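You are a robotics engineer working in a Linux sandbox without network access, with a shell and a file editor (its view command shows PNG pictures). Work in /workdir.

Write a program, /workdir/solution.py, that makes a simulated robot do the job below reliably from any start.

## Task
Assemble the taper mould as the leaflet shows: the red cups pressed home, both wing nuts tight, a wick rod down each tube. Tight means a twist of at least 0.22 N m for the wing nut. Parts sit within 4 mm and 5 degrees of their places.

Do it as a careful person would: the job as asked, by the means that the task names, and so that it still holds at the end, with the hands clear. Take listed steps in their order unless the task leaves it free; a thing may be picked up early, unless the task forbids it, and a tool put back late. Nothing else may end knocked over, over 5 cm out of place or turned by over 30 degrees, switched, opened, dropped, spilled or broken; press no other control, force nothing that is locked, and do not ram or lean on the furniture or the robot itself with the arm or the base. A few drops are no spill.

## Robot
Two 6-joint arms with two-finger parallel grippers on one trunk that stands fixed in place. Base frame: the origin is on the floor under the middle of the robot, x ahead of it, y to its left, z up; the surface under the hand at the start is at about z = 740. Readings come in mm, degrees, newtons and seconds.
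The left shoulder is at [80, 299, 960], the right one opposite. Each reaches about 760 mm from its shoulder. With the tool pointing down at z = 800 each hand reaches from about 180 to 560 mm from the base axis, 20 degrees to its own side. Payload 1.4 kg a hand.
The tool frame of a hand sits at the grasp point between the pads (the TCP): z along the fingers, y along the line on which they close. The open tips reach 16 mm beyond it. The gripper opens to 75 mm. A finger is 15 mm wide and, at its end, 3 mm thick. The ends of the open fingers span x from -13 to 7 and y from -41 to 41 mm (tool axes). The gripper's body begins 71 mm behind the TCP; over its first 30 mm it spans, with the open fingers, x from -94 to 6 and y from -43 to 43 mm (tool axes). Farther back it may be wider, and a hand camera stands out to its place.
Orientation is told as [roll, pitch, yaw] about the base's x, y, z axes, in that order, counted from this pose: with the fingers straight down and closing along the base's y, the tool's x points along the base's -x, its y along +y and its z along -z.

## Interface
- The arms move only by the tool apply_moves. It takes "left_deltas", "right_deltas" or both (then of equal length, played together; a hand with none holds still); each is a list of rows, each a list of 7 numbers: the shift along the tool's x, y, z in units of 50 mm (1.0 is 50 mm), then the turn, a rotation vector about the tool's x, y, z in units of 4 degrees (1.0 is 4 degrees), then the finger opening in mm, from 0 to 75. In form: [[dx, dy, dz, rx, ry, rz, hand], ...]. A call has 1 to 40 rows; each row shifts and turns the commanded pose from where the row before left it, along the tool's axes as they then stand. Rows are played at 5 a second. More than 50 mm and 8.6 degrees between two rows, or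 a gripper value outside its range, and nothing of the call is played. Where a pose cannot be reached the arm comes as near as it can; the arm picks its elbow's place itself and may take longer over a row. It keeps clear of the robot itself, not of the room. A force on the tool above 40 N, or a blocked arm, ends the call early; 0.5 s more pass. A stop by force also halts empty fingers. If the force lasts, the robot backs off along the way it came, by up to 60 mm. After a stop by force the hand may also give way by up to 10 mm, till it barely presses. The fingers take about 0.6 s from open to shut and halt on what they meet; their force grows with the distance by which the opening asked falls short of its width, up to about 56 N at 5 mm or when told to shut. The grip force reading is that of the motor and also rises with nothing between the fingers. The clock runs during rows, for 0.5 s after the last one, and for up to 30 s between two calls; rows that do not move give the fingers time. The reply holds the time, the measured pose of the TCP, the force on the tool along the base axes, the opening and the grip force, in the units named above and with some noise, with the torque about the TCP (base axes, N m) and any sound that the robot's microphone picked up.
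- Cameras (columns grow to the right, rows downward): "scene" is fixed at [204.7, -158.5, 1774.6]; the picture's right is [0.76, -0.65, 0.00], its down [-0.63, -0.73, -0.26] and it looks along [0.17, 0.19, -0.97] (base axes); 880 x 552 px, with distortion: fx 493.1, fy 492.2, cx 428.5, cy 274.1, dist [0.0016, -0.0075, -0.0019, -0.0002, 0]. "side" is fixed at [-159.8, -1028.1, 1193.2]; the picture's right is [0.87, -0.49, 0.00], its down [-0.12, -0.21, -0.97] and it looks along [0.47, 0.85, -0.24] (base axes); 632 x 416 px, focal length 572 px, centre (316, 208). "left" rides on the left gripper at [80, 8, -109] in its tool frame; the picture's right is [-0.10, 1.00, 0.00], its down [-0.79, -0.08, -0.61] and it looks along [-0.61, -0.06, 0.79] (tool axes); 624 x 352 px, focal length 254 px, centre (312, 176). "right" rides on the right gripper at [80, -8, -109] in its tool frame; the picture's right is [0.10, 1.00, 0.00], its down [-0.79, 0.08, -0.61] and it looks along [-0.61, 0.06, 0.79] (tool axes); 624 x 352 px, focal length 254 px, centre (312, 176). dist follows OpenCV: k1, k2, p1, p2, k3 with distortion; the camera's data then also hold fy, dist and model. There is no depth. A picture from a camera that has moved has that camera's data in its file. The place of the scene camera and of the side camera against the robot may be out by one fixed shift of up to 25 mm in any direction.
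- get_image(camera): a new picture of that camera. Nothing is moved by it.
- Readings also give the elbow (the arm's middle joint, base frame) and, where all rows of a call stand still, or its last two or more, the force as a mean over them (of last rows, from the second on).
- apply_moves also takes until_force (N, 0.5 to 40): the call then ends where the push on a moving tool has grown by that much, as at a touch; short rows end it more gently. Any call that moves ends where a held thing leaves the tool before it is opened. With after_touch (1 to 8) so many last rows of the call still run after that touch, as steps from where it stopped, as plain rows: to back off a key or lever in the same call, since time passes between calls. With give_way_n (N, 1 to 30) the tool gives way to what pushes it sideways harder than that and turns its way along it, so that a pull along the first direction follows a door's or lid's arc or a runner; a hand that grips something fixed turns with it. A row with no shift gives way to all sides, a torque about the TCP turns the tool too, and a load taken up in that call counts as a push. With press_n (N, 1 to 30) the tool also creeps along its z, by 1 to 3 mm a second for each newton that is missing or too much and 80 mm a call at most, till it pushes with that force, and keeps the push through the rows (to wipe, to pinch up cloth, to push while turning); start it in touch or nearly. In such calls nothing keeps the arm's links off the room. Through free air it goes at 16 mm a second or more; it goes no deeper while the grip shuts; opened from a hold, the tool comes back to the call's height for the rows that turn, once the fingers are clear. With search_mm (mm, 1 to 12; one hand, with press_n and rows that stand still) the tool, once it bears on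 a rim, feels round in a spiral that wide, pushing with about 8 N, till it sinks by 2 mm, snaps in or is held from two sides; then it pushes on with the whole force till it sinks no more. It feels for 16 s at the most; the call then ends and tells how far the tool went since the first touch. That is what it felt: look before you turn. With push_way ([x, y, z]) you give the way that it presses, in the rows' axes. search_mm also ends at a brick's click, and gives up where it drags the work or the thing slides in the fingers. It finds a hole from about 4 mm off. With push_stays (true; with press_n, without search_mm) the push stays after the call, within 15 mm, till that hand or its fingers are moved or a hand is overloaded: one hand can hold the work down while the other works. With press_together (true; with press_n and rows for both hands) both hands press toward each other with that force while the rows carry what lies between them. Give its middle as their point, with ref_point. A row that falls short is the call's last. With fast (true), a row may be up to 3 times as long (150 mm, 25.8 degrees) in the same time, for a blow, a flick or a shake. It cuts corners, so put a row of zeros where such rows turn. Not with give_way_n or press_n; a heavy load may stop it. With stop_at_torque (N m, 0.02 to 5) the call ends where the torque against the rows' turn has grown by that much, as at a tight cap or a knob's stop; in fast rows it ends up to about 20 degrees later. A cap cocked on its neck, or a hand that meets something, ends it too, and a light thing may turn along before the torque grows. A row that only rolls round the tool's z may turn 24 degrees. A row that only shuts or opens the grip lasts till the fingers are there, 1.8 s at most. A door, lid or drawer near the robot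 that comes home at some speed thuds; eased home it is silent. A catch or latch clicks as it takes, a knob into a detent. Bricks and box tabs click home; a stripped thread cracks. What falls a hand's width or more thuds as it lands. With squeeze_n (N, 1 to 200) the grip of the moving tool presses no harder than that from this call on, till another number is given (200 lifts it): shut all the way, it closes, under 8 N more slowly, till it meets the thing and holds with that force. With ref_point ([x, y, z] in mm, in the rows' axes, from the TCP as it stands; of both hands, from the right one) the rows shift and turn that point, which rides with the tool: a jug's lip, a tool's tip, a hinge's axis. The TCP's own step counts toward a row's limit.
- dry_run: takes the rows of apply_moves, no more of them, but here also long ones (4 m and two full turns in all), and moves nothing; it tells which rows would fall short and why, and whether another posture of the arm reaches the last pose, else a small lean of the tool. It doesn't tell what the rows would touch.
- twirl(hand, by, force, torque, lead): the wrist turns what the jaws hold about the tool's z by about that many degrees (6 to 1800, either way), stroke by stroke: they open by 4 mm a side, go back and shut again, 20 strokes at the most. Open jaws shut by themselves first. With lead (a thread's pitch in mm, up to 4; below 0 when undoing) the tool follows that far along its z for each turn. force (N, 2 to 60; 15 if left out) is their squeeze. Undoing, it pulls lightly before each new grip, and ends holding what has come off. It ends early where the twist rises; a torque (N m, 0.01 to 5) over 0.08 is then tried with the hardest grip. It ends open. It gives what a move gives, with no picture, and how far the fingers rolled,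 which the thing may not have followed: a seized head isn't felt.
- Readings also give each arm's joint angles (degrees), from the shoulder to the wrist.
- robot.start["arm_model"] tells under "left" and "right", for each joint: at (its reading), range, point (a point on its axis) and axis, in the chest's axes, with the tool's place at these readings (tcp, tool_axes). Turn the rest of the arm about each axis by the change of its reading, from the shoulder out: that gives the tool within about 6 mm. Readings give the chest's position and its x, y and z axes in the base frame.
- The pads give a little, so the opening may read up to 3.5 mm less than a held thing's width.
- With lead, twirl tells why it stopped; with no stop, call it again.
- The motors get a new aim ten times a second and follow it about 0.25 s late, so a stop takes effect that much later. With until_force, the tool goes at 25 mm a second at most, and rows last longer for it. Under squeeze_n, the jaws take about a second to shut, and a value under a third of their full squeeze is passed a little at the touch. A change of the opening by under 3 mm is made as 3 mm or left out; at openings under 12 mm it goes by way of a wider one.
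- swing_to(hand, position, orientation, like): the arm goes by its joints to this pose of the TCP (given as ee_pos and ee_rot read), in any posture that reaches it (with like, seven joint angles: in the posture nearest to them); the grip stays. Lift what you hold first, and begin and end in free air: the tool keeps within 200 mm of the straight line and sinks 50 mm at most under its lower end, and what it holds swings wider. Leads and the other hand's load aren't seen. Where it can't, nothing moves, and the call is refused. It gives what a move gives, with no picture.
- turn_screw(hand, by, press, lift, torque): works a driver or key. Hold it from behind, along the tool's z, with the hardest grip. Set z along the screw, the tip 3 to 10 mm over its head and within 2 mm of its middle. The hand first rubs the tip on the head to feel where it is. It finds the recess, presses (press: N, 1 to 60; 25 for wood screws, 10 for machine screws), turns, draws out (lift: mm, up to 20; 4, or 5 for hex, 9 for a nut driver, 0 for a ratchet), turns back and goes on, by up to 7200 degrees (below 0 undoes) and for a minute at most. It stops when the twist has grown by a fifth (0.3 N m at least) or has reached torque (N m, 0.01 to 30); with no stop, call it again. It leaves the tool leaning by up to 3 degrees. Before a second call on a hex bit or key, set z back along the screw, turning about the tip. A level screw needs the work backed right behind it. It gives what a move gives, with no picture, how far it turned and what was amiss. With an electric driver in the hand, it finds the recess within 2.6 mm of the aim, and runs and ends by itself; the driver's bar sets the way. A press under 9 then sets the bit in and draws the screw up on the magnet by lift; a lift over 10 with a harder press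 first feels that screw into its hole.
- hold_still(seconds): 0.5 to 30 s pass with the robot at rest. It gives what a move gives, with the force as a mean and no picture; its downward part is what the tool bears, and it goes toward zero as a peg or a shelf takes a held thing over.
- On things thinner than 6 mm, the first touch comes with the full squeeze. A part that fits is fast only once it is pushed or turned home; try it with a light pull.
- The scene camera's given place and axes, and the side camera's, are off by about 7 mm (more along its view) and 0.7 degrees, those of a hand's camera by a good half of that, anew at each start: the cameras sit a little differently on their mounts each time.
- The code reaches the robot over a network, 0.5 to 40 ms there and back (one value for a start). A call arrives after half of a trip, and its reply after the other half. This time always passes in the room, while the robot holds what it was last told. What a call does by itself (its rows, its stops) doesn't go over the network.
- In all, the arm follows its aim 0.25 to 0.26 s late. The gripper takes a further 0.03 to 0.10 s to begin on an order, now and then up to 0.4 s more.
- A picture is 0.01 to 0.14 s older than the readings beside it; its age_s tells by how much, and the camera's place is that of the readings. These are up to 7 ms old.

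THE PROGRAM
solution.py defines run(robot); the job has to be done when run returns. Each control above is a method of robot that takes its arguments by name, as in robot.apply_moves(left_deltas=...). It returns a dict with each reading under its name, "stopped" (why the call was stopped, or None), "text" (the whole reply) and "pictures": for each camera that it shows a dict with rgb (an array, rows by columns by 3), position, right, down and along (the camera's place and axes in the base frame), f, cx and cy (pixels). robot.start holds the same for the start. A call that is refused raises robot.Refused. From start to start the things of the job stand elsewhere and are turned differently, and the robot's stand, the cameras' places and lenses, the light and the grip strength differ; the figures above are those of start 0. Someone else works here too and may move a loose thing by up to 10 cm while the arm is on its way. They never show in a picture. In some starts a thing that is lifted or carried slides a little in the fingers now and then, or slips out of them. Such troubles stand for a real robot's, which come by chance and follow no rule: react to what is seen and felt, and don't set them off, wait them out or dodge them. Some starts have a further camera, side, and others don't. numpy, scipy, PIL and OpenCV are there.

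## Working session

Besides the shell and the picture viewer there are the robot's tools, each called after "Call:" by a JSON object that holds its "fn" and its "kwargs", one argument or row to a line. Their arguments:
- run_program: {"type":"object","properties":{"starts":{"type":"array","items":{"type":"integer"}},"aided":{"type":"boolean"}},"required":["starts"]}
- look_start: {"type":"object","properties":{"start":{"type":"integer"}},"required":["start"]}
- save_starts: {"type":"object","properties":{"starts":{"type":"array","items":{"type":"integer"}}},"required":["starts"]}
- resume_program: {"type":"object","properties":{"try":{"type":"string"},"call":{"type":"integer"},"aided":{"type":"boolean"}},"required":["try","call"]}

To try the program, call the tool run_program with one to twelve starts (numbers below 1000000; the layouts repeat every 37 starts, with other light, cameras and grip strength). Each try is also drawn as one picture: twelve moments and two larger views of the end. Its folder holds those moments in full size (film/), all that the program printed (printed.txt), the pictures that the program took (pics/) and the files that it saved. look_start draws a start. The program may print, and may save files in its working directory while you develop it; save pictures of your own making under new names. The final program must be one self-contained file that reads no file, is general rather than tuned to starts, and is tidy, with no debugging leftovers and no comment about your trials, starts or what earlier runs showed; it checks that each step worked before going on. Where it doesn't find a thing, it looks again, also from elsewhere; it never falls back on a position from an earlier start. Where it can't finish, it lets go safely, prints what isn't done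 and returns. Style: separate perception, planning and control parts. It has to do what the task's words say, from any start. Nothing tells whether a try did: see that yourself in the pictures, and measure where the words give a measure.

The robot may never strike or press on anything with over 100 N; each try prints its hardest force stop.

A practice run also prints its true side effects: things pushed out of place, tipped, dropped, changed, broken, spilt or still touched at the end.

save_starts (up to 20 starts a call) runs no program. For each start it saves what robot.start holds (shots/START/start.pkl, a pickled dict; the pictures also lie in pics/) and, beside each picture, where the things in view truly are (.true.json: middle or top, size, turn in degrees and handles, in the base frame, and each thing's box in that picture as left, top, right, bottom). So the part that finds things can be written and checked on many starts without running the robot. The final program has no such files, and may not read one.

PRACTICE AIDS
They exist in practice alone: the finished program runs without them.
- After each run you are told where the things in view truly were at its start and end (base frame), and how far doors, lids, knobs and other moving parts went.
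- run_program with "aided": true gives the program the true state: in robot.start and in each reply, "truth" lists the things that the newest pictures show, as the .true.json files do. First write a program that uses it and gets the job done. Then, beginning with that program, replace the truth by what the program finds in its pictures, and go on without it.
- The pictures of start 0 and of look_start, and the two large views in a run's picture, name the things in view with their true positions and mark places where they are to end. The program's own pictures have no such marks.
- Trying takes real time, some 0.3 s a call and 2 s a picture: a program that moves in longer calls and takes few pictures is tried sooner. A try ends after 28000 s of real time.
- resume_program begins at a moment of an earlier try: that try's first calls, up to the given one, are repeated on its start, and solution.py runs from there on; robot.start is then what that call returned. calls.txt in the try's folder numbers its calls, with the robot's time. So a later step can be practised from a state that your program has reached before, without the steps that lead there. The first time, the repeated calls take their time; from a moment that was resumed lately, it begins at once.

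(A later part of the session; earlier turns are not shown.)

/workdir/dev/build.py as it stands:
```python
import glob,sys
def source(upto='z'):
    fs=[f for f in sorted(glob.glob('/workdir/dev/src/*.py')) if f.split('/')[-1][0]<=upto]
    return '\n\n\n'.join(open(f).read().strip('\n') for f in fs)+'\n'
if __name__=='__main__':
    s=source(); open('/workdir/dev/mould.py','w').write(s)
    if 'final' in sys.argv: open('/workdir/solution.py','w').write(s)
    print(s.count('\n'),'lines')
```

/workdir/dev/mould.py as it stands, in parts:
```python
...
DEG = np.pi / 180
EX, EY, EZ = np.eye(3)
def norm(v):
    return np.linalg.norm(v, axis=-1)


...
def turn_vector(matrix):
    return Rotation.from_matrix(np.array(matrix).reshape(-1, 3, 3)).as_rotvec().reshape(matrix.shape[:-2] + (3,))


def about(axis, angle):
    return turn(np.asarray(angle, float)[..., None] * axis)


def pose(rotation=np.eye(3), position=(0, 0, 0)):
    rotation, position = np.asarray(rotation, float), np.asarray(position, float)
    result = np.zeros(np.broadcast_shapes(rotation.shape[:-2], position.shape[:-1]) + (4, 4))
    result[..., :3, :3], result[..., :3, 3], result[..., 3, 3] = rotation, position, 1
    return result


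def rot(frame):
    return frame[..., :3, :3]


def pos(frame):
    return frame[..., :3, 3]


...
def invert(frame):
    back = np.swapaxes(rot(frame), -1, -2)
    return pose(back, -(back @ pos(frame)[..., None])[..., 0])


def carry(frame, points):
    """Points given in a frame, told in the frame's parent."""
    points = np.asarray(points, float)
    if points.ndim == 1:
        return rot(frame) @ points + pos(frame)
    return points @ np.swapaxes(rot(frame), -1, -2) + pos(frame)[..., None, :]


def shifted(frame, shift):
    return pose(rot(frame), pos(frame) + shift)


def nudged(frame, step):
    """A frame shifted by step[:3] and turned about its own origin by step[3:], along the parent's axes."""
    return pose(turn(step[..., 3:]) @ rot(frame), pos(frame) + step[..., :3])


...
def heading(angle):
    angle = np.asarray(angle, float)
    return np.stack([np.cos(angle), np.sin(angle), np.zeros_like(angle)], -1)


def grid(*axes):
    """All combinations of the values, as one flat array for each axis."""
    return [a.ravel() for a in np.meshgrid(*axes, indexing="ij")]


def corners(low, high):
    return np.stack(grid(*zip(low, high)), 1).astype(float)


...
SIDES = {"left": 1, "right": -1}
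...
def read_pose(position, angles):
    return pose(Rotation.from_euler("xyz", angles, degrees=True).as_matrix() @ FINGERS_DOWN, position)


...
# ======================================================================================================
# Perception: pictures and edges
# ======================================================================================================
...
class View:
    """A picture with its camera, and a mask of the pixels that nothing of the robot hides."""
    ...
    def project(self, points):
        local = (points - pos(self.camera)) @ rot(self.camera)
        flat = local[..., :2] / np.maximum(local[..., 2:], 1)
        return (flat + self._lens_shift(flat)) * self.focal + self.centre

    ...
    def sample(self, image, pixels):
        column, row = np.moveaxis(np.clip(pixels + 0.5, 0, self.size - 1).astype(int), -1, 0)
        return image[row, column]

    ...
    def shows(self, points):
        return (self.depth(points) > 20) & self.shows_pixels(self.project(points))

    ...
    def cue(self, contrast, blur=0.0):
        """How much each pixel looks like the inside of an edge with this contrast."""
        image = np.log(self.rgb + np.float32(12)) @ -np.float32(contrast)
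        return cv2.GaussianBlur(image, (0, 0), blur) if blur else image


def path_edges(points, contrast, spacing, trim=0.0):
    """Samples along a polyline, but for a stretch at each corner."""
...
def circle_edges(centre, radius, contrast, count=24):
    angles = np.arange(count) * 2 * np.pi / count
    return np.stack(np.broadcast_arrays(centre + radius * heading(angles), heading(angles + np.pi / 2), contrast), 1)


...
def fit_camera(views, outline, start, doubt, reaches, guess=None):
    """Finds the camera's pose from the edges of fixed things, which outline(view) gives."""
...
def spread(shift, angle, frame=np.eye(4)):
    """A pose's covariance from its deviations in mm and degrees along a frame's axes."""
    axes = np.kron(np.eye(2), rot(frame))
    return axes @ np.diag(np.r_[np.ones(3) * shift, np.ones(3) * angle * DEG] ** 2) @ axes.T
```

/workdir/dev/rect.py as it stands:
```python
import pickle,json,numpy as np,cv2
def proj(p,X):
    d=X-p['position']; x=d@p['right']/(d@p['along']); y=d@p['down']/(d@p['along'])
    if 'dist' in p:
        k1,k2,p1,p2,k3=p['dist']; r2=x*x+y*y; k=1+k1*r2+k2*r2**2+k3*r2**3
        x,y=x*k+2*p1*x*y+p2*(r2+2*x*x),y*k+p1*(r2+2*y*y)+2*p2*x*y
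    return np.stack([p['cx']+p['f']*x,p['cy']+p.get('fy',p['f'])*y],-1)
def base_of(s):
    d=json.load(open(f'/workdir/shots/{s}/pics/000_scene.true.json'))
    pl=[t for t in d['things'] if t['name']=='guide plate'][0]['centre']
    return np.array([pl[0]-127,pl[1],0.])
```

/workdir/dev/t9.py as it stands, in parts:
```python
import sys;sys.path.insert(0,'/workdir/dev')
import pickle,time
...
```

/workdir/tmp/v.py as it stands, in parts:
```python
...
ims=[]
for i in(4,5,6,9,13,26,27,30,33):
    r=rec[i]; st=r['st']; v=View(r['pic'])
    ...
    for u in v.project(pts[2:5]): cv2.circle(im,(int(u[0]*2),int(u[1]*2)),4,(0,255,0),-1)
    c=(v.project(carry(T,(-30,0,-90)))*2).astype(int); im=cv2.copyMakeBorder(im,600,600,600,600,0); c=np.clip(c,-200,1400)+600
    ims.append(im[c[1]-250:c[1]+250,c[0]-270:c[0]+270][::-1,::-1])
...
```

View /workdir/tmp/f.png

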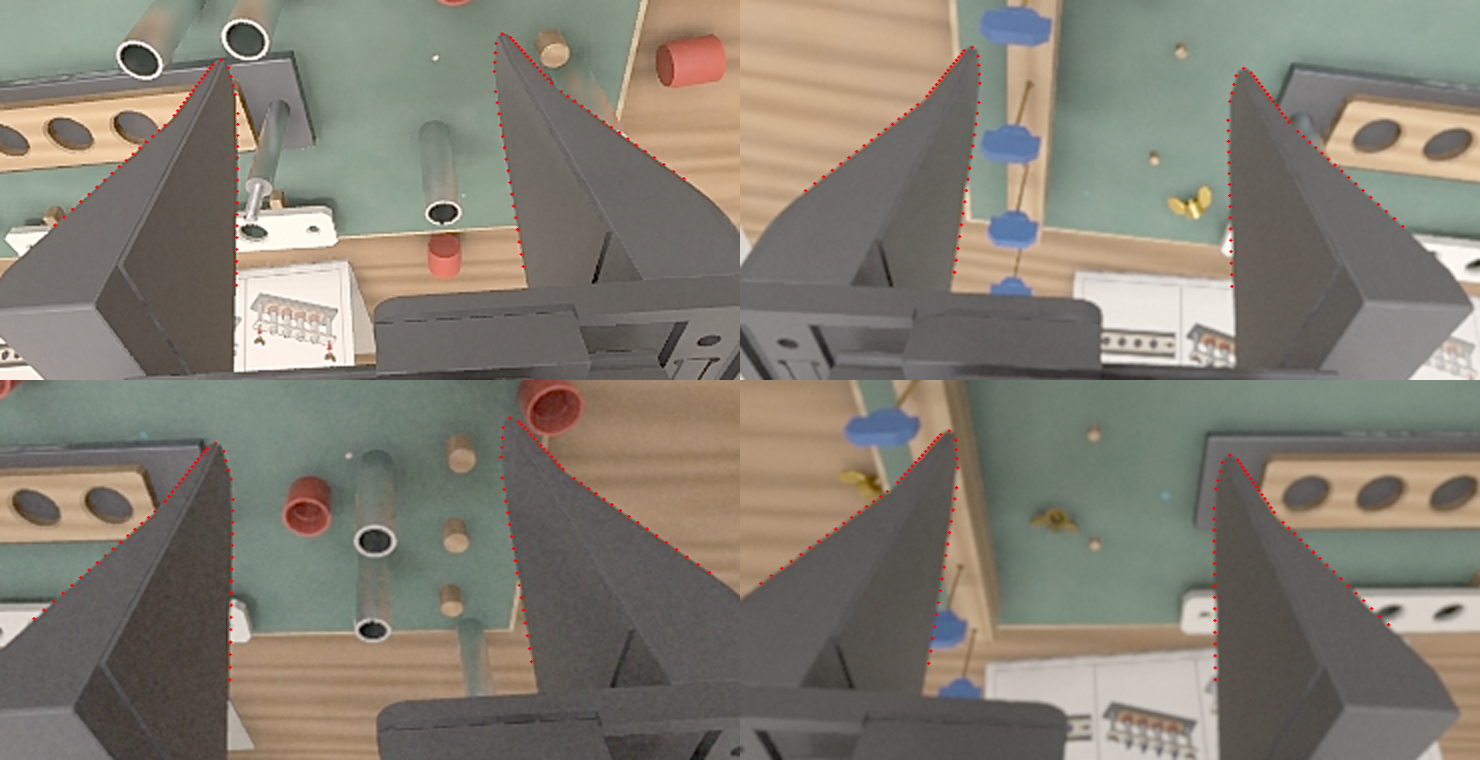

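```bash
cd /workdir; sed -i 's/c=np.clip(c,-200,1400)+600/c=np.clip(c,0,[1248,704])+600/; s/for i in(4,5,6,9,13,26,27,30,33)/for i in(5,6,9,13,20,26,27,30,33)/' tmp/v.py; python3 tmp/v.py
```

```text
(no output)
```

View /workdir/tmp/f.png

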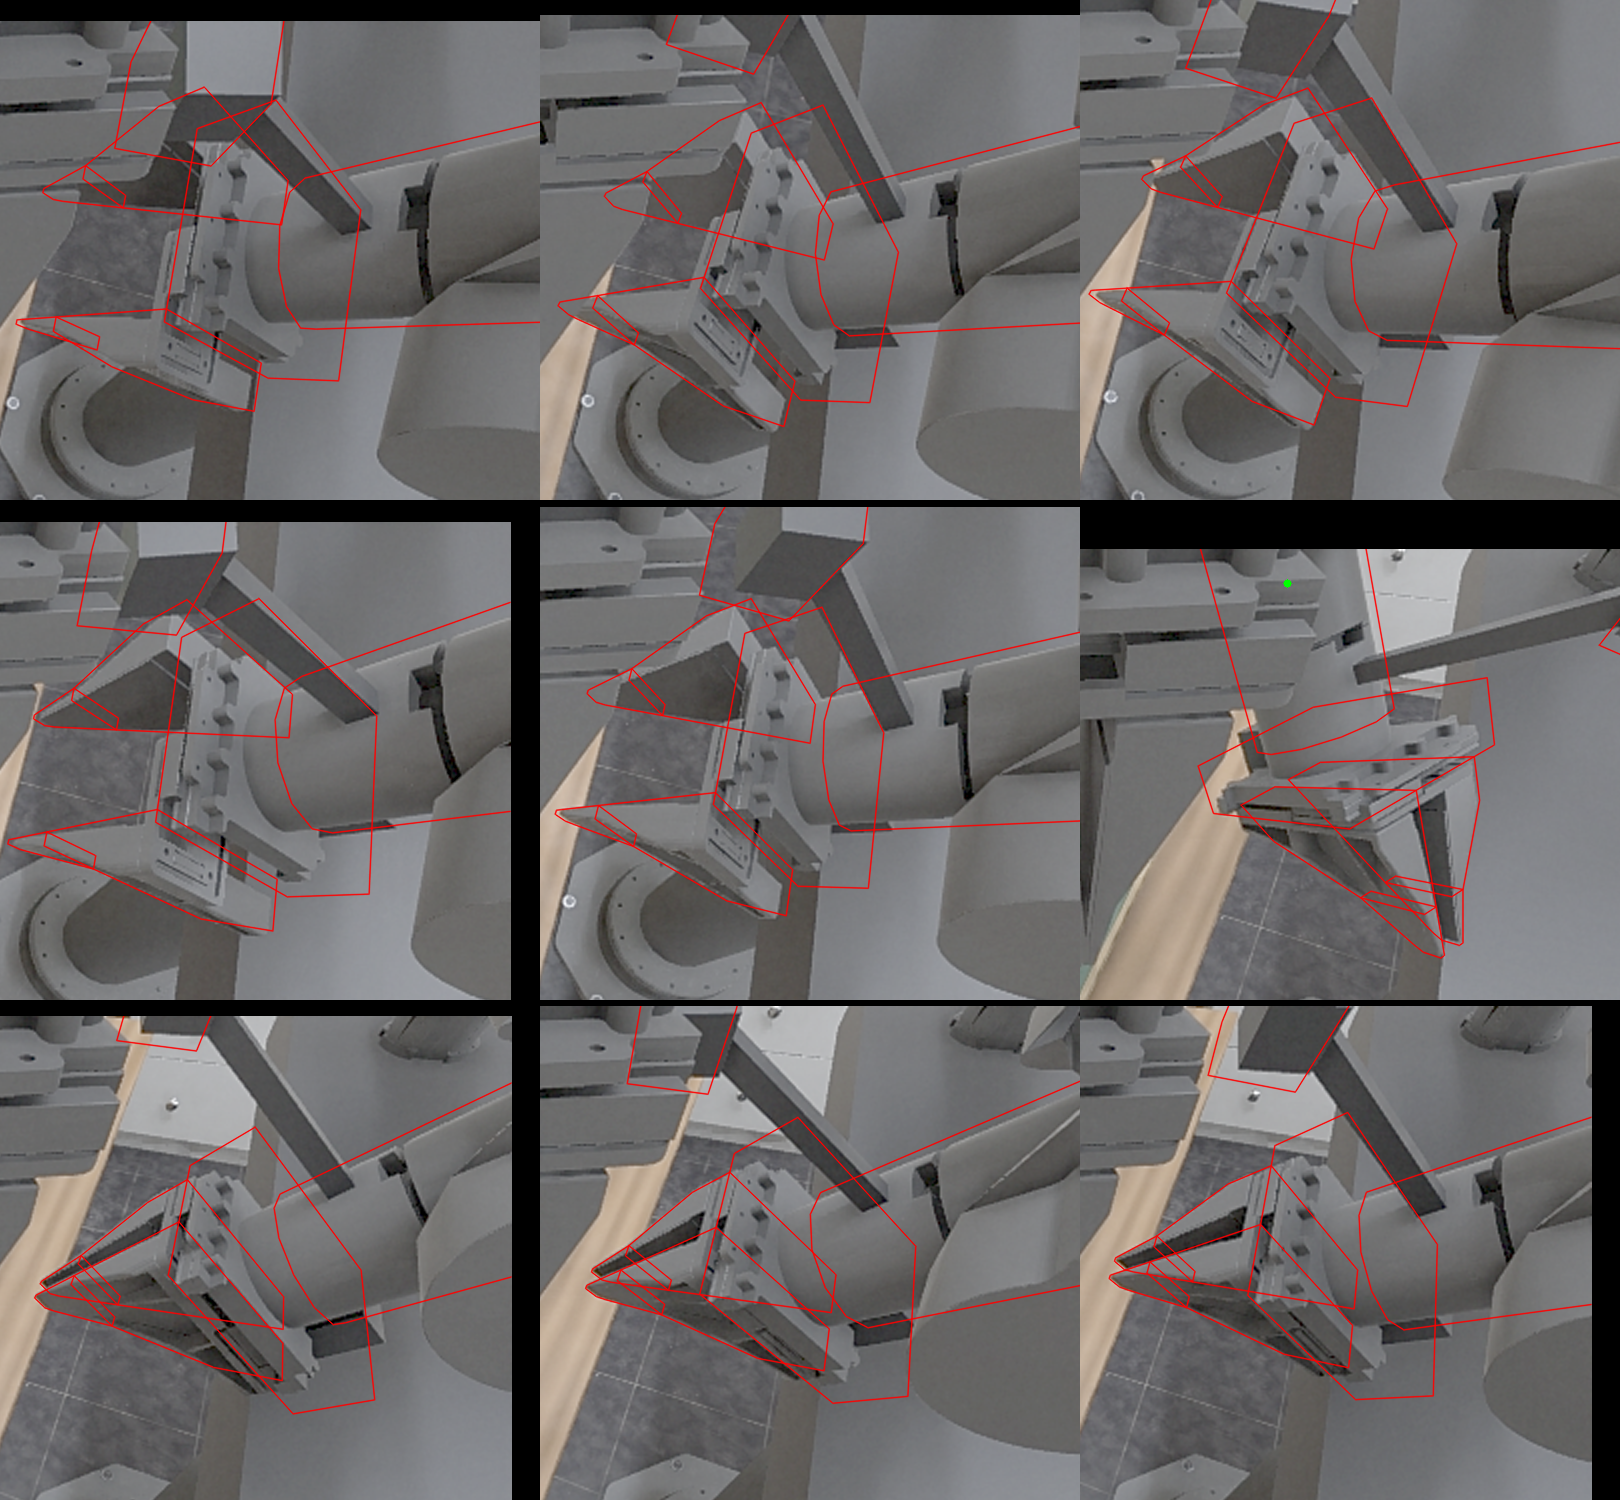

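```bash
cd /workdir; cat > tmp/v.py <<'E'
import sys;sys.path.insert(0,'/workdir/dev')
import pickle,json
from mould import *
from rect import base_of
ims=[]
for s in (0,4,5,8,20,29,33,31,36,2,3,11):
    st=pickle.load(open(f'shots/{s}/start.pkl','rb')); v=View(st['pictures']['scene']); b=base_of(s)
    X,Y=np.meshgrid(np.arange(420,-300,-2.),np.arange(530,-530,-2.),indexing='ij')
    P=np.stack([X,Y,0*X+750],-1)+b
    im=cv2.remap(v.rgb,v.project(P).astype('f4'),None,cv2.INTER_CUBIC); cv2.putText(im,f'{s} {b[:2]}',(5,20),0,.6,(255,255,0),2); ims.append(im)
cv2.imwrite('/workdir/tmp/f.png',np.vstack([np.hstack(ims[i:i+3]) for i in(0,3,6,9)])[...,::-1])
for s in range(37):
    T=json.load(open(f'/workdir/shots/{s}/pics/000_scene.true.json'))['things']; b=base_of(s)
    print(s,b[:2].astype(int).tolist(),' '.join(f"{t['name'].split()[1][0].upper()}{tuple((t['centre']-b)[:2].astype(int).tolist())}y{t['yaw']:.0f}t{t['tilt']}".replace(' ','') for t in T if t['tilt']>5 and t['tilt']!=119))
E
python3 tmp/v.py
```

```text
0 [460, 30] C(1,413)y-175t90 C(198,243)y88t90
1 [510, 30] 
2 [460, -20] T(-191,114)y89t90 N(13,-395)y29t95
3 [510, -20] T(-205,55)y-93t90 T(-194,236)y-89t90 C(19,405)y2t90
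4 [510, -20] C(206,370)y86t90
5 [460, -120] T(-181,409)y-128t90 T(214,395)y-65t90
6 [510, -120] 
7 [510, 80] C(139,416)y2t90
8 [460, -20] C(145,416)y-1t90 C(202,255)y-97t90 N(57,-395)y60t82
9 [510, -70] C(-181,-22)y90t90
10 [460, 30] 
11 [410, -20] T(-71,423)y5t90 T(-171,431)y2t90 N(-119,-379)y-75t153
12 [510, -120] N(-88,-380)y-40t154
13 [510, -20] T(-192,173)y-70t90 C(-184,330)y-91t90 N(-68,-387)y163t80
14 [510, 30] T(-192,33)y-92t90 T(-191,357)y92t90 N(96,-398)y0t95
15 [460, -20] T(-108,431)y-176t90 T(73,427)y180t90 T(-191,218)y88t90 N(-43,-205)y52t95
16 [460, 30] T(-118,429)y2t90
17 [510, -70] 
18 [510, 30] C(25,408)y-178t90
19 [460, -120] T(136,433)y1t90 C(26,411)y178t90 N(105,-389)y101t85
20 [510, -70] T(-115,434)y-176t90 C(195,243)y-94t90 N(94,-386)y-48t154
21 [410, 30] C(158,410)y0t90 N(-46,-240)y123t95
22 [460, 30] T(-191,150)y90t90 C(-182,328)y95t90
23 [510, -70] T(-192,335)y-84t90 N(1,-387)y179t67
24 [510, 80] T(-192,417)y88t90 C(-178,194)y-91t90
25 [410, -70] T(-191,185)y90t90 C(-182,66)y-88t90
26 [510, 30] T(-192,22)y-80t90 N(-107,-401)y-20t95
27 [460, -120] T(-194,315)y88t90 N(113,-397)y89t8
28 [510, -70] T(-191,289)y-90t90 T(112,422)y0t90
29 [510, -20] T(-191,177)y-90t90 C(199,290)y89t90 C(127,406)y1t90 C(39,412)y-177t90 N(7,-387)y-172t58
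30 [460, -120] T(-195,80)y-86t90 N(-79,-400)y173t95
31 [410, -70] C(-166,188)y-34t33
32 [510, -70] 
33 [510, 30] T(219,254)y93t90 N(26,-386)y-36t77
34 [510, 80] N(63,-375)y103t154
35 [460, -20] C(-174,259)y88t90
36 [460, 30] C(178,394)y142t33 N(-52,-387)y-124t76
```

View /workdir/tmp/f.png

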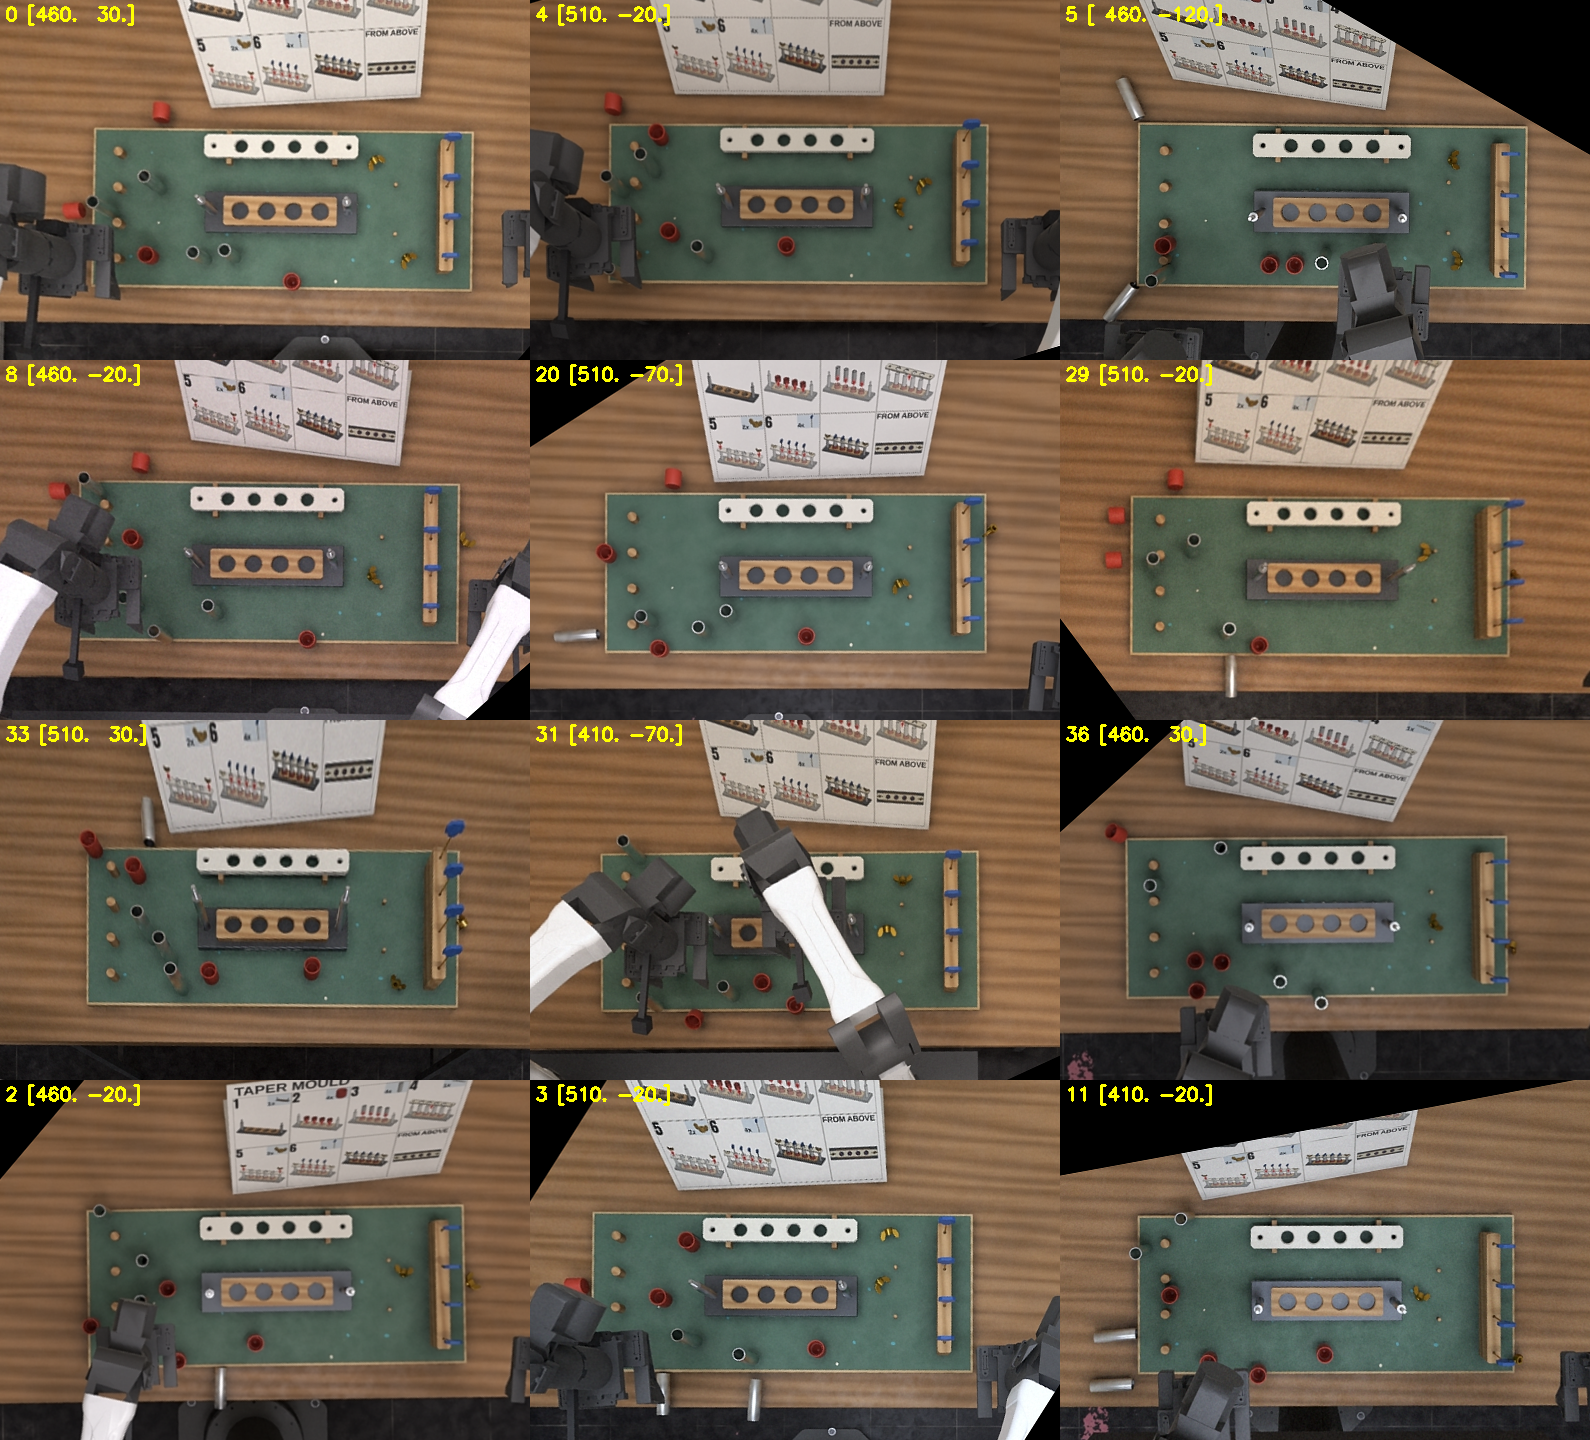

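```bash
cd /workdir
cat > dev/src/b_shapes.py <<'E'
# ======================================================================================================
# Shapes: the board, the parts and the hand, as convex pieces given by their vertices
# ======================================================================================================


def cylinder(radius, low, high, centre=(0, 0), sides=32):
    ring = radius * heading(np.arange(sides) * 2 * np.pi / sides) + (*centre, 0)
    return np.r_[ring + low * EZ, ring + high * EZ]


def slab(outline, thickness):
    """A flat piece with this outline in x and z."""
    return np.array([(x, y, z) for x, z in outline for y in (-thickness / 2, thickness / 2)], float)


def mirrored(outline):
    return [(-x, z) for x, z in outline]


TABLE_TOP, MAT_TOP, BASE_TOP, BLOCK_TOP, POST_TOP, STUD_TOP = 740.0, 753.0, 767.0, 777.0, 845.0, 871.0
SOCKETS, STUDS = (-78.0, -26.0, 26.0, 78.0), (-132.0, 132.0)
BOARD = corners((-150, -380, TABLE_TOP), (170, 380, MAT_TOP))
MAT = corners((-145, -375, TABLE_TOP), (165, 375, MAT_TOP - 0.8))
BASE = corners((-39.6, -149.6, MAT_TOP), (39.6, 149.6, BASE_TOP - 0.8))
BLOCK = corners((-28, -110, BASE_TOP), (28, 110, BLOCK_TOP))
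RACK = corners((-114.7, -333, MAT_TOP), (129.7, -307, 798))
RESTS = [corners((94, y - 5, MAT_TOP), (160, y + 5, 767)) for y in (-102, 102)]
PEGS = [(x, 320, 8.5, 772) for x in (-95, -25, 45, 115)] + [(x, -225, 3, 762) for x in (-39, 59)]
POSTS = [cylinder(radius, BASE_TOP, top, (0, y), 12) for y in STUDS for radius, top in ((8, POST_TOP), (4, STUD_TOP))]

# Colour contrasts: weights of log R, G, B whose sum is lower on the thing than round it.
GREEN, OFF_GREEN, RED, BLUE = (2, -2, 0), (-1, 2, -1), (-1, 1, 0), (1, 0, -1)
BRASS, WOOD, DARK, BRIGHT = (-0.5, -0.5, 1), (-2, 2, 0), (0.4, 0.4, 0.4), (0, 0, -0.8)
LIT_WOOD, HOLE_IN_WOOD = (-0.8, 0, 0), (0.8, 0, 0)


@dataclass(eq=False)
class Kind:
    """A kind of part. Its z is the axis that points up in the finished mould."""

    name: str
    count: int
    colour: tuple
    pieces: list

    def __post_init__(self):
        self.vertices = np.concatenate(self.pieces)
        self.radius = norm(self.vertices).max()


WING = [(6, -4), (12, -2), (19, 9), (18, 14), (13, 16), (8, 12), (5, 3)]
FLAG = [(15, -7), (15, 1.5), (9, 7)]
PLATE_CORNER = [(150, 17), (145, 22)]

CUP = Kind("cup", 4, RED, [cylinder(16, -15, 15)])
TUBE = Kind("tube", 4, BRIGHT, [cylinder(12, -41, 41)])
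PLATE = Kind("guide plate", 1, BRIGHT, [np.array([(i * x, j * y, z) for x, y in PLATE_CORNER for i in (-1, 1)
                                                  for j in (-1, 1) for z in (-4.0, 4.0)])])
NUT = Kind("wing nut", 2, BRASS, [cylinder(7.5, -5, 5, sides=20), slab(WING, 3), slab(mirrored(WING), 3)])
ROD = Kind("wick rod", 4, BLUE, [slab(FLAG + mirrored(FLAG), 6), slab([(9, -7), (5, -12), (-5, -12), (-9, -7)], 6),
                                 cylinder(1.5, -107, -12, sides=8)])

# A finger by its levels from the tip on: z, the x of its back, its thickness. Its front is flat.
FINGER_LEVELS = ((16, -3, 2.5), (12.5, -7.5, 3), (-12, -30, 7.5), (-50, -64, 25), (-71, -88, 25))
FINGER_FRONT = 6.0
FINGER_OUTLINE = np.array([(6.18, 21.56, -46), (6.09, 7.54, -12.35), (5.8, 2.94, 14.57), (5.3, 0.35, 16.48),
                           (-7.43, -0.46, 12.56), (-44.06, 1.66, -28)])
HAND_BODY = [corners((-94, -43, -90), (6, 43, -68)), cylinder(32, -196, -90, (-44, 0), 10)]
WIDE_OPEN = 75.0


def finger_pieces(opening):
    return [np.array([(x, side * (opening / 2 + y), z) for z, back, thickness in levels
                      for x in (back, FINGER_FRONT) for y in (0, thickness)])
            for side in (1, -1) for levels in (FINGER_LEVELS[:3], FINGER_LEVELS[2:])]


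def hand_pieces(opening):
    return finger_pieces(opening) + HAND_BODY


def camera_pieces(seat):
    housing = carry(seat, corners((-14, -14, -26), (14, 14, 1)))
    return [housing, np.r_[corners((-20, -7, -124), (-18, 7, -108)), carry(seat, corners((-7, 0, -26), (7, 8, -12)))]]
E
cat > dev/src/e_board.py <<'E'
# ======================================================================================================
# Perception: the board and the fingers
# ======================================================================================================

SCREENS = np.array([(piece.min(0) + 1, piece.max(0) - 1) for piece in [BASE, BLOCK, RACK] + POSTS])


def behind_fixtures(view, points):
    way = pos(view.camera) - points
    way = np.where(abs(way) < 1e-9, 1e-9, way)
    shares = (SCREENS[None] - points[:, None, None]) / way[:, None, None]
    enter, leave = shares.min(2).max(2), shares.max(2).min(2)
    return ((leave > enter) & (enter * norm(way)[:, None] > 3)).any(1)


def box_edges(view, box, contrast, spacing, near_level):
    """The four sides of a box: the top edges of the far ones, the near ones at a given level or not at all."""
    low, high = box.min(0), box.max(0)
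    ring = np.array([(low[0], low[1]), (high[0], low[1]), high[:2], (low[0], high[1]), low[:2]])
    edges = []
    for a, b in zip(ring[:-1], ring[1:]):
        near = np.cross(np.r_[b - a, 0], EZ)[:2] @ (pos(view.camera)[:2] - a) > 0
        level = near_level if near else high[2]
        if level:
            edges.append(path_edges(np.array([(*a, level), (*b, level)]), contrast, spacing, trim=6))
    return edges


def board_edges(view):
    edges = (box_edges(view, MAT, GREEN, 8, MAT[:, 2].max()) + box_edges(view, BASE, OFF_GREEN, 6, None)
             + box_edges(view, BLOCK, LIT_WOOD, 6, BLOCK_TOP) + box_edges(view, RACK, WOOD, 7, MAT_TOP)
             + [circle_edges((0, y, BLOCK_TOP - 2.2), 16.5, HOLE_IN_WOOD) for y in SOCKETS]
             + [circle_edges((x, y, top), radius, LIT_WOOD, int(radius) + 3) for x, y, radius, top in PEGS])
    edges = np.concatenate(edges)
    return edges[~behind_fixtures(view, edges[:, 0])]


def colour_marks():
    """Places on and round the board, each with 1 where it is green and -1 where it is wood."""
    x, y = grid(np.arange(-190, 200, 20.0), np.arange(-410, 420, 20.0))
    on_mat = (x > -145) & (x < 165) & (abs(y) < 375)
    bare = ~((abs(x) < 50) & (abs(y) < 160)) & ~((x > 90) & (abs(y) < 160) & on_mat) & ~(abs(y + 320) < 30)
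    marks = [np.c_[x, y, np.where(on_mat, MAT_TOP, TABLE_TOP), np.where(on_mat, 1, -1)][bare]]
    for box in (BLOCK, RACK):
        low, high = box.min(0), box.max(0)
        x, y = grid(np.arange(low[0] + 6, high[0], 14), np.arange(low[1] + 6, high[1], 14))
        marks.append(np.stack(np.broadcast_arrays(x, y, high[2], -2), 1))
    marks = np.concatenate(marks)
    return marks[:, :3], marks[:, 3]


def greenness(view, blur):
    return np.clip((view.cue(GREEN, blur) - 0.0) * 3, -1, 1)


def likely_cameras(view, cameras, count):
    """Those of many camera poses from which the picture's colours suit the board best."""
    points, signs = colour_marks()
    green, scores = greenness(view, 2.0), []
    for batch in np.array_split(cameras, len(cameras) // 200 + 1):
        seen = carry(view.camera @ invert(batch), points)
        scores.append((view.sample(green, view.project(seen)) * view.shows(seen)) @ signs)
    return cameras[np.argsort(-np.concatenate(scores))[:count]]


def locate_camera(view, doubt, random):
    """Fits a view's camera to the board. Where it may be far off, several rough guesses are tried."""
    start = view.camera
    blur = view.focal[0] * np.sqrt(np.trace(doubt[:3, :3]) / 200 ** 2 + np.trace(doubt[3:, 3:]))
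    if blur < 5:
        fits = [fit_camera([view], board_edges, start, doubt, (8, 4, 3) if blur > 1.5 else (4, 3))]
    else:
        samples = nudged(start, random.multivariate_normal(np.zeros(6), doubt, 2000))
        fits = [fit_camera([view], board_edges, start, doubt, (24, 16, 10, 6, 3, 3), guess)
                for guess in [start, *likely_cameras(view, samples, 4)]]
    view.camera = start
    return max(fits, key=lambda fit: fit.found - fit.surprise)


def find_board(picture, random):
    """The board's frame in the robot's, from a picture of the scene camera; None if it doesn't show."""
    view, step = View(picture), 6.0
    xs, ys = np.arange(0, 1100, step), np.arange(-900, 900, step)
    floor = np.stack(np.broadcast_arrays(xs[:, None], ys, MAT_TOP), -1)
    green = (view.sample(greenness(view, 1.0), view.project(floor)) * view.shows(floor)).astype(np.float32)
    points, signs = colour_marks()
    best = (-np.inf, None)
    for yaw in np.arange(-45, 45.1, 1.5) * DEG:
        cells = np.round(points @ about(EZ, yaw).T / step).astype(int)[:, :2] + 80
        pattern = np.zeros((161, 161), np.float32)
        np.add.at(pattern, tuple(cells.T), signs)
        scores = cv2.filter2D(green, -1, pattern, borderType=cv2.BORDER_CONSTANT)
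        i, j = np.unravel_index(scores.argmax(), scores.shape)
        best = max(best, (scores[i, j], pose(about(EZ, yaw), (xs[i], ys[j], 0))), key=lambda entry: entry[0])
    view = View(picture, invert(best[1]))
    start = view.camera
    fit = fit_camera([view], board_edges, start, spread(20, 1.5), (10, 6, 3, 3))
    if fit.found < 80:
        return None
    board = best[1] @ start @ invert(fit.frame)
    return pose(about(EZ, np.arctan2(board[1, 0], board[0, 0])), carry(board, MAT_TOP * EZ) * (1, 1, 0))


def finger_edges(view):
    outline = FINGER_OUTLINE + (0, WIDE_OPEN / 2, 0)
    return np.concatenate([path_edges(line, DARK, 2, trim=0.8) for line in (outline, outline[::-1] * (1, -1, 1))])


def locate_seat(picture, seat):
    """The camera's pose on the hand, from a picture of the open fingers."""
    view = View(picture)
    guesses = [shifted(seat, shift) for shift in np.r_[np.zeros((1, 3)), 7 * np.eye(3), -7 * np.eye(3)]]
    fits = [fit_camera([view], finger_edges, seat, spread(4, 0.45), (12, 6, 3, 2), guess) for guess in guesses]
    return max(fits, key=lambda fit: fit.found - fit.surprise)
E
python3 dev/build.py
cat > dev/t10.py <<'E'
import sys;sys.path.insert(0,'/workdir/dev')
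import pickle,time
from mould import *
from rect import base_of
np.set_printoptions(precision=2,suppress=True,linewidth=200)
rng=np.random.default_rng(0); E=[]
for s in range(37):
    st=pickle.load(open(f'/workdir/shots/{s}/start.pkl','rb')); t=time.time()
    B=find_board(st['pictures']['scene'],rng)
    v=View(st['pictures']['scene']); g=v.cue(GREEN,1); b=base_of(s)
    P,sg=colour_marks(); val=v.sample(g,v.project(carry(B,P))) if B is not None else 0
    line=f"{s} {None if B is None else (pos(B)-b)[:2]} {None if B is None else round(turn_vector(rot(B))[2]/DEG,2)} g {np.median(val[sg==1]):.2f} w {np.median(val[sg==-1]):.2f} {time.time()-t:.1f}s"
    for side in SIDES:
        p=st['pictures'][side]; seat=invert(read_pose(st[side+'_ee_pos'],st[side+'_ee_rot']))@View(p).camera
        f=locate_seat(p,seat); line+=f" | {f.found}/{f.sought} {f.surprise:.0f}"
        E.append(np.r_[pos(seat),rot(seat).ravel()])
    print(line)
print(np.array(E[0::2]).mean(0),np.array(E[0::2]).std(0),np.array(E[1::2]).mean(0))
E
python3 dev/t10.py
```

```text
706 lines
0 [ -8.5 -33.8] -0.83 g 0.38 w -0.50 0.3s | 109/122 4 | 121/122 2
1 [ 2.14 17.33] -0.07 g 0.49 w -0.39 0.3s | 116/122 1 | 119/122 2
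2 [ -1.86 -21.8 ] 0.83 g 0.35 w -0.50 0.3s | 111/122 7 | 120/122 2
3 [-14.14  24.46] -0.17 g 0.48 w -0.38 0.3s | 114/122 1 | 119/122 1
4 [ 3.01 -4.14] -0.44 g 0.37 w -0.52 0.3s | 106/122 2 | 120/122 3
5 [  1.78 -15.82] -0.56 g 0.40 w -0.42 0.3s | 117/122 3 | 116/122 1
6 [-9.93  5.2 ] 0.52 g 0.31 w -0.58 0.3s | 101/122 1 | 120/122 12
7 [ -3.18 -23.17] -0.41 g 0.38 w -0.53 0.3s | 119/122 3 | 119/122 2
8 [ 5.45 -7.58] -0.61 g 0.33 w -0.53 0.3s | 118/122 2 | 115/122 4
9 [  2.39 -12.95] 0.08 g 0.37 w -0.52 0.3s | 95/122 2 | 117/122 2
10 [11.21  4.7 ] 0.32 g 0.40 w -0.44 0.3s | 112/122 1 | 120/122 4
11 [-19.04  -1.86] 0.15 g 0.46 w -0.40 0.3s | 115/122 4 | 121/122 2
12 [  9.63 -15.54] -0.05 g 0.44 w -0.43 0.3s | 112/122 5 | 111/122 5
13 [13.74 12.77] -0.24 g 0.37 w -0.50 0.3s | 115/122 2 | 120/122 4
14 [-21.52 -16.87] -0.24 g 0.43 w -0.44 0.3s | 119/122 1 | 121/122 2
15 [15.94  8.03] 0.13 g 0.34 w -0.49 0.3s | 113/122 2 | 122/122 2
16 [ 3.35 29.02] -0.07 g 0.37 w -0.52 0.3s | 119/122 2 | 120/122 3
17 [  1.3  -14.73] 0.87 g 0.45 w -0.45 0.3s | 96/122 2 | 121/122 0
18 [ 1.12 13.34] -0.45 g 0.38 w -0.49 0.3s | 110/122 1 | 112/122 3
19 [11.51 14.18] 0.54 g 0.40 w -0.48 0.3s | 118/122 1 | 120/122 1
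20 [-16.41  -1.42] -0.01 g 0.41 w -0.49 0.3s | 107/122 1 | 117/122 4
21 [ -7.67 -18.93] 0.66 g 0.58 w -0.29 0.3s | 115/122 3 | 116/122 2
22 [ -0.72 -20.32] 0.18 g 0.31 w -0.60 0.3s | 116/122 4 | 120/122 2
23 [-13.77  -1.37] 0.01 g 0.43 w -0.46 0.3s | 112/122 4 | 119/122 7
24 [17.41 11.46] -0.57 g 0.47 w -0.43 0.3s | 121/122 0 | 119/122 6
25 [-16.67   9.13] -0.18 g 0.30 w -0.46 0.3s | 116/122 6 | 117/122 4
26 [ -6.74 -13.54] 0.24 g 0.39 w -0.49 0.3s | 120/122 4 | 118/122 2
27 [-4.43 10.67] -0.02 g 0.35 w -0.51 0.3s | 111/122 0 | 117/122 5
28 [-14.25 -23.72] -0.39 g 0.38 w -0.48 0.3s | 119/122 1 | 121/122 1
29 [-21.67  10.46] -0.23 g 0.27 w -0.61 0.3s | 98/122 2 | 121/122 2
30 [-5.04 -7.09] 0.33 g 0.38 w -0.47 0.3s | 107/122 4 | 118/122 1
31 [-11.23  11.81] 0.31 g 0.29 w -0.53 0.3s | 112/122 1 | 120/122 0
32 [ 13.93 -13.04] 0.38 g 0.32 w -0.54 0.3s | 111/122 1 | 118/122 5
33 [  4.74 -14.22] -0.4 g 0.42 w -0.51 0.3s | 119/122 1 | 113/122 4
34 [18.87 -3.1 ] 0.97 g 0.34 w -0.55 0.3s | 119/122 2 | 118/122 1
35 [-12.72 -24.06] 0.17 g 0.32 w -0.55 0.3s | 113/122 1 | 118/122 4
36 [17.31 16.87] 0.37 g 0.40 w -0.45 0.3s | 111/122 2 | 119/122 4
[  80.21    7.69 -109.34   -0.1    -0.79   -0.61    1.     -0.08   -0.06   -0.     -0.61    0.79] [0.56 0.58 0.24 0.   0.   0.   0.   0.   0.   0.   0.   0.  ] [  80.05   -7.88 -109.2     0.1    -0.79   -0.61    1.      0.08    0.06    0.     -0.61    0.79]
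```

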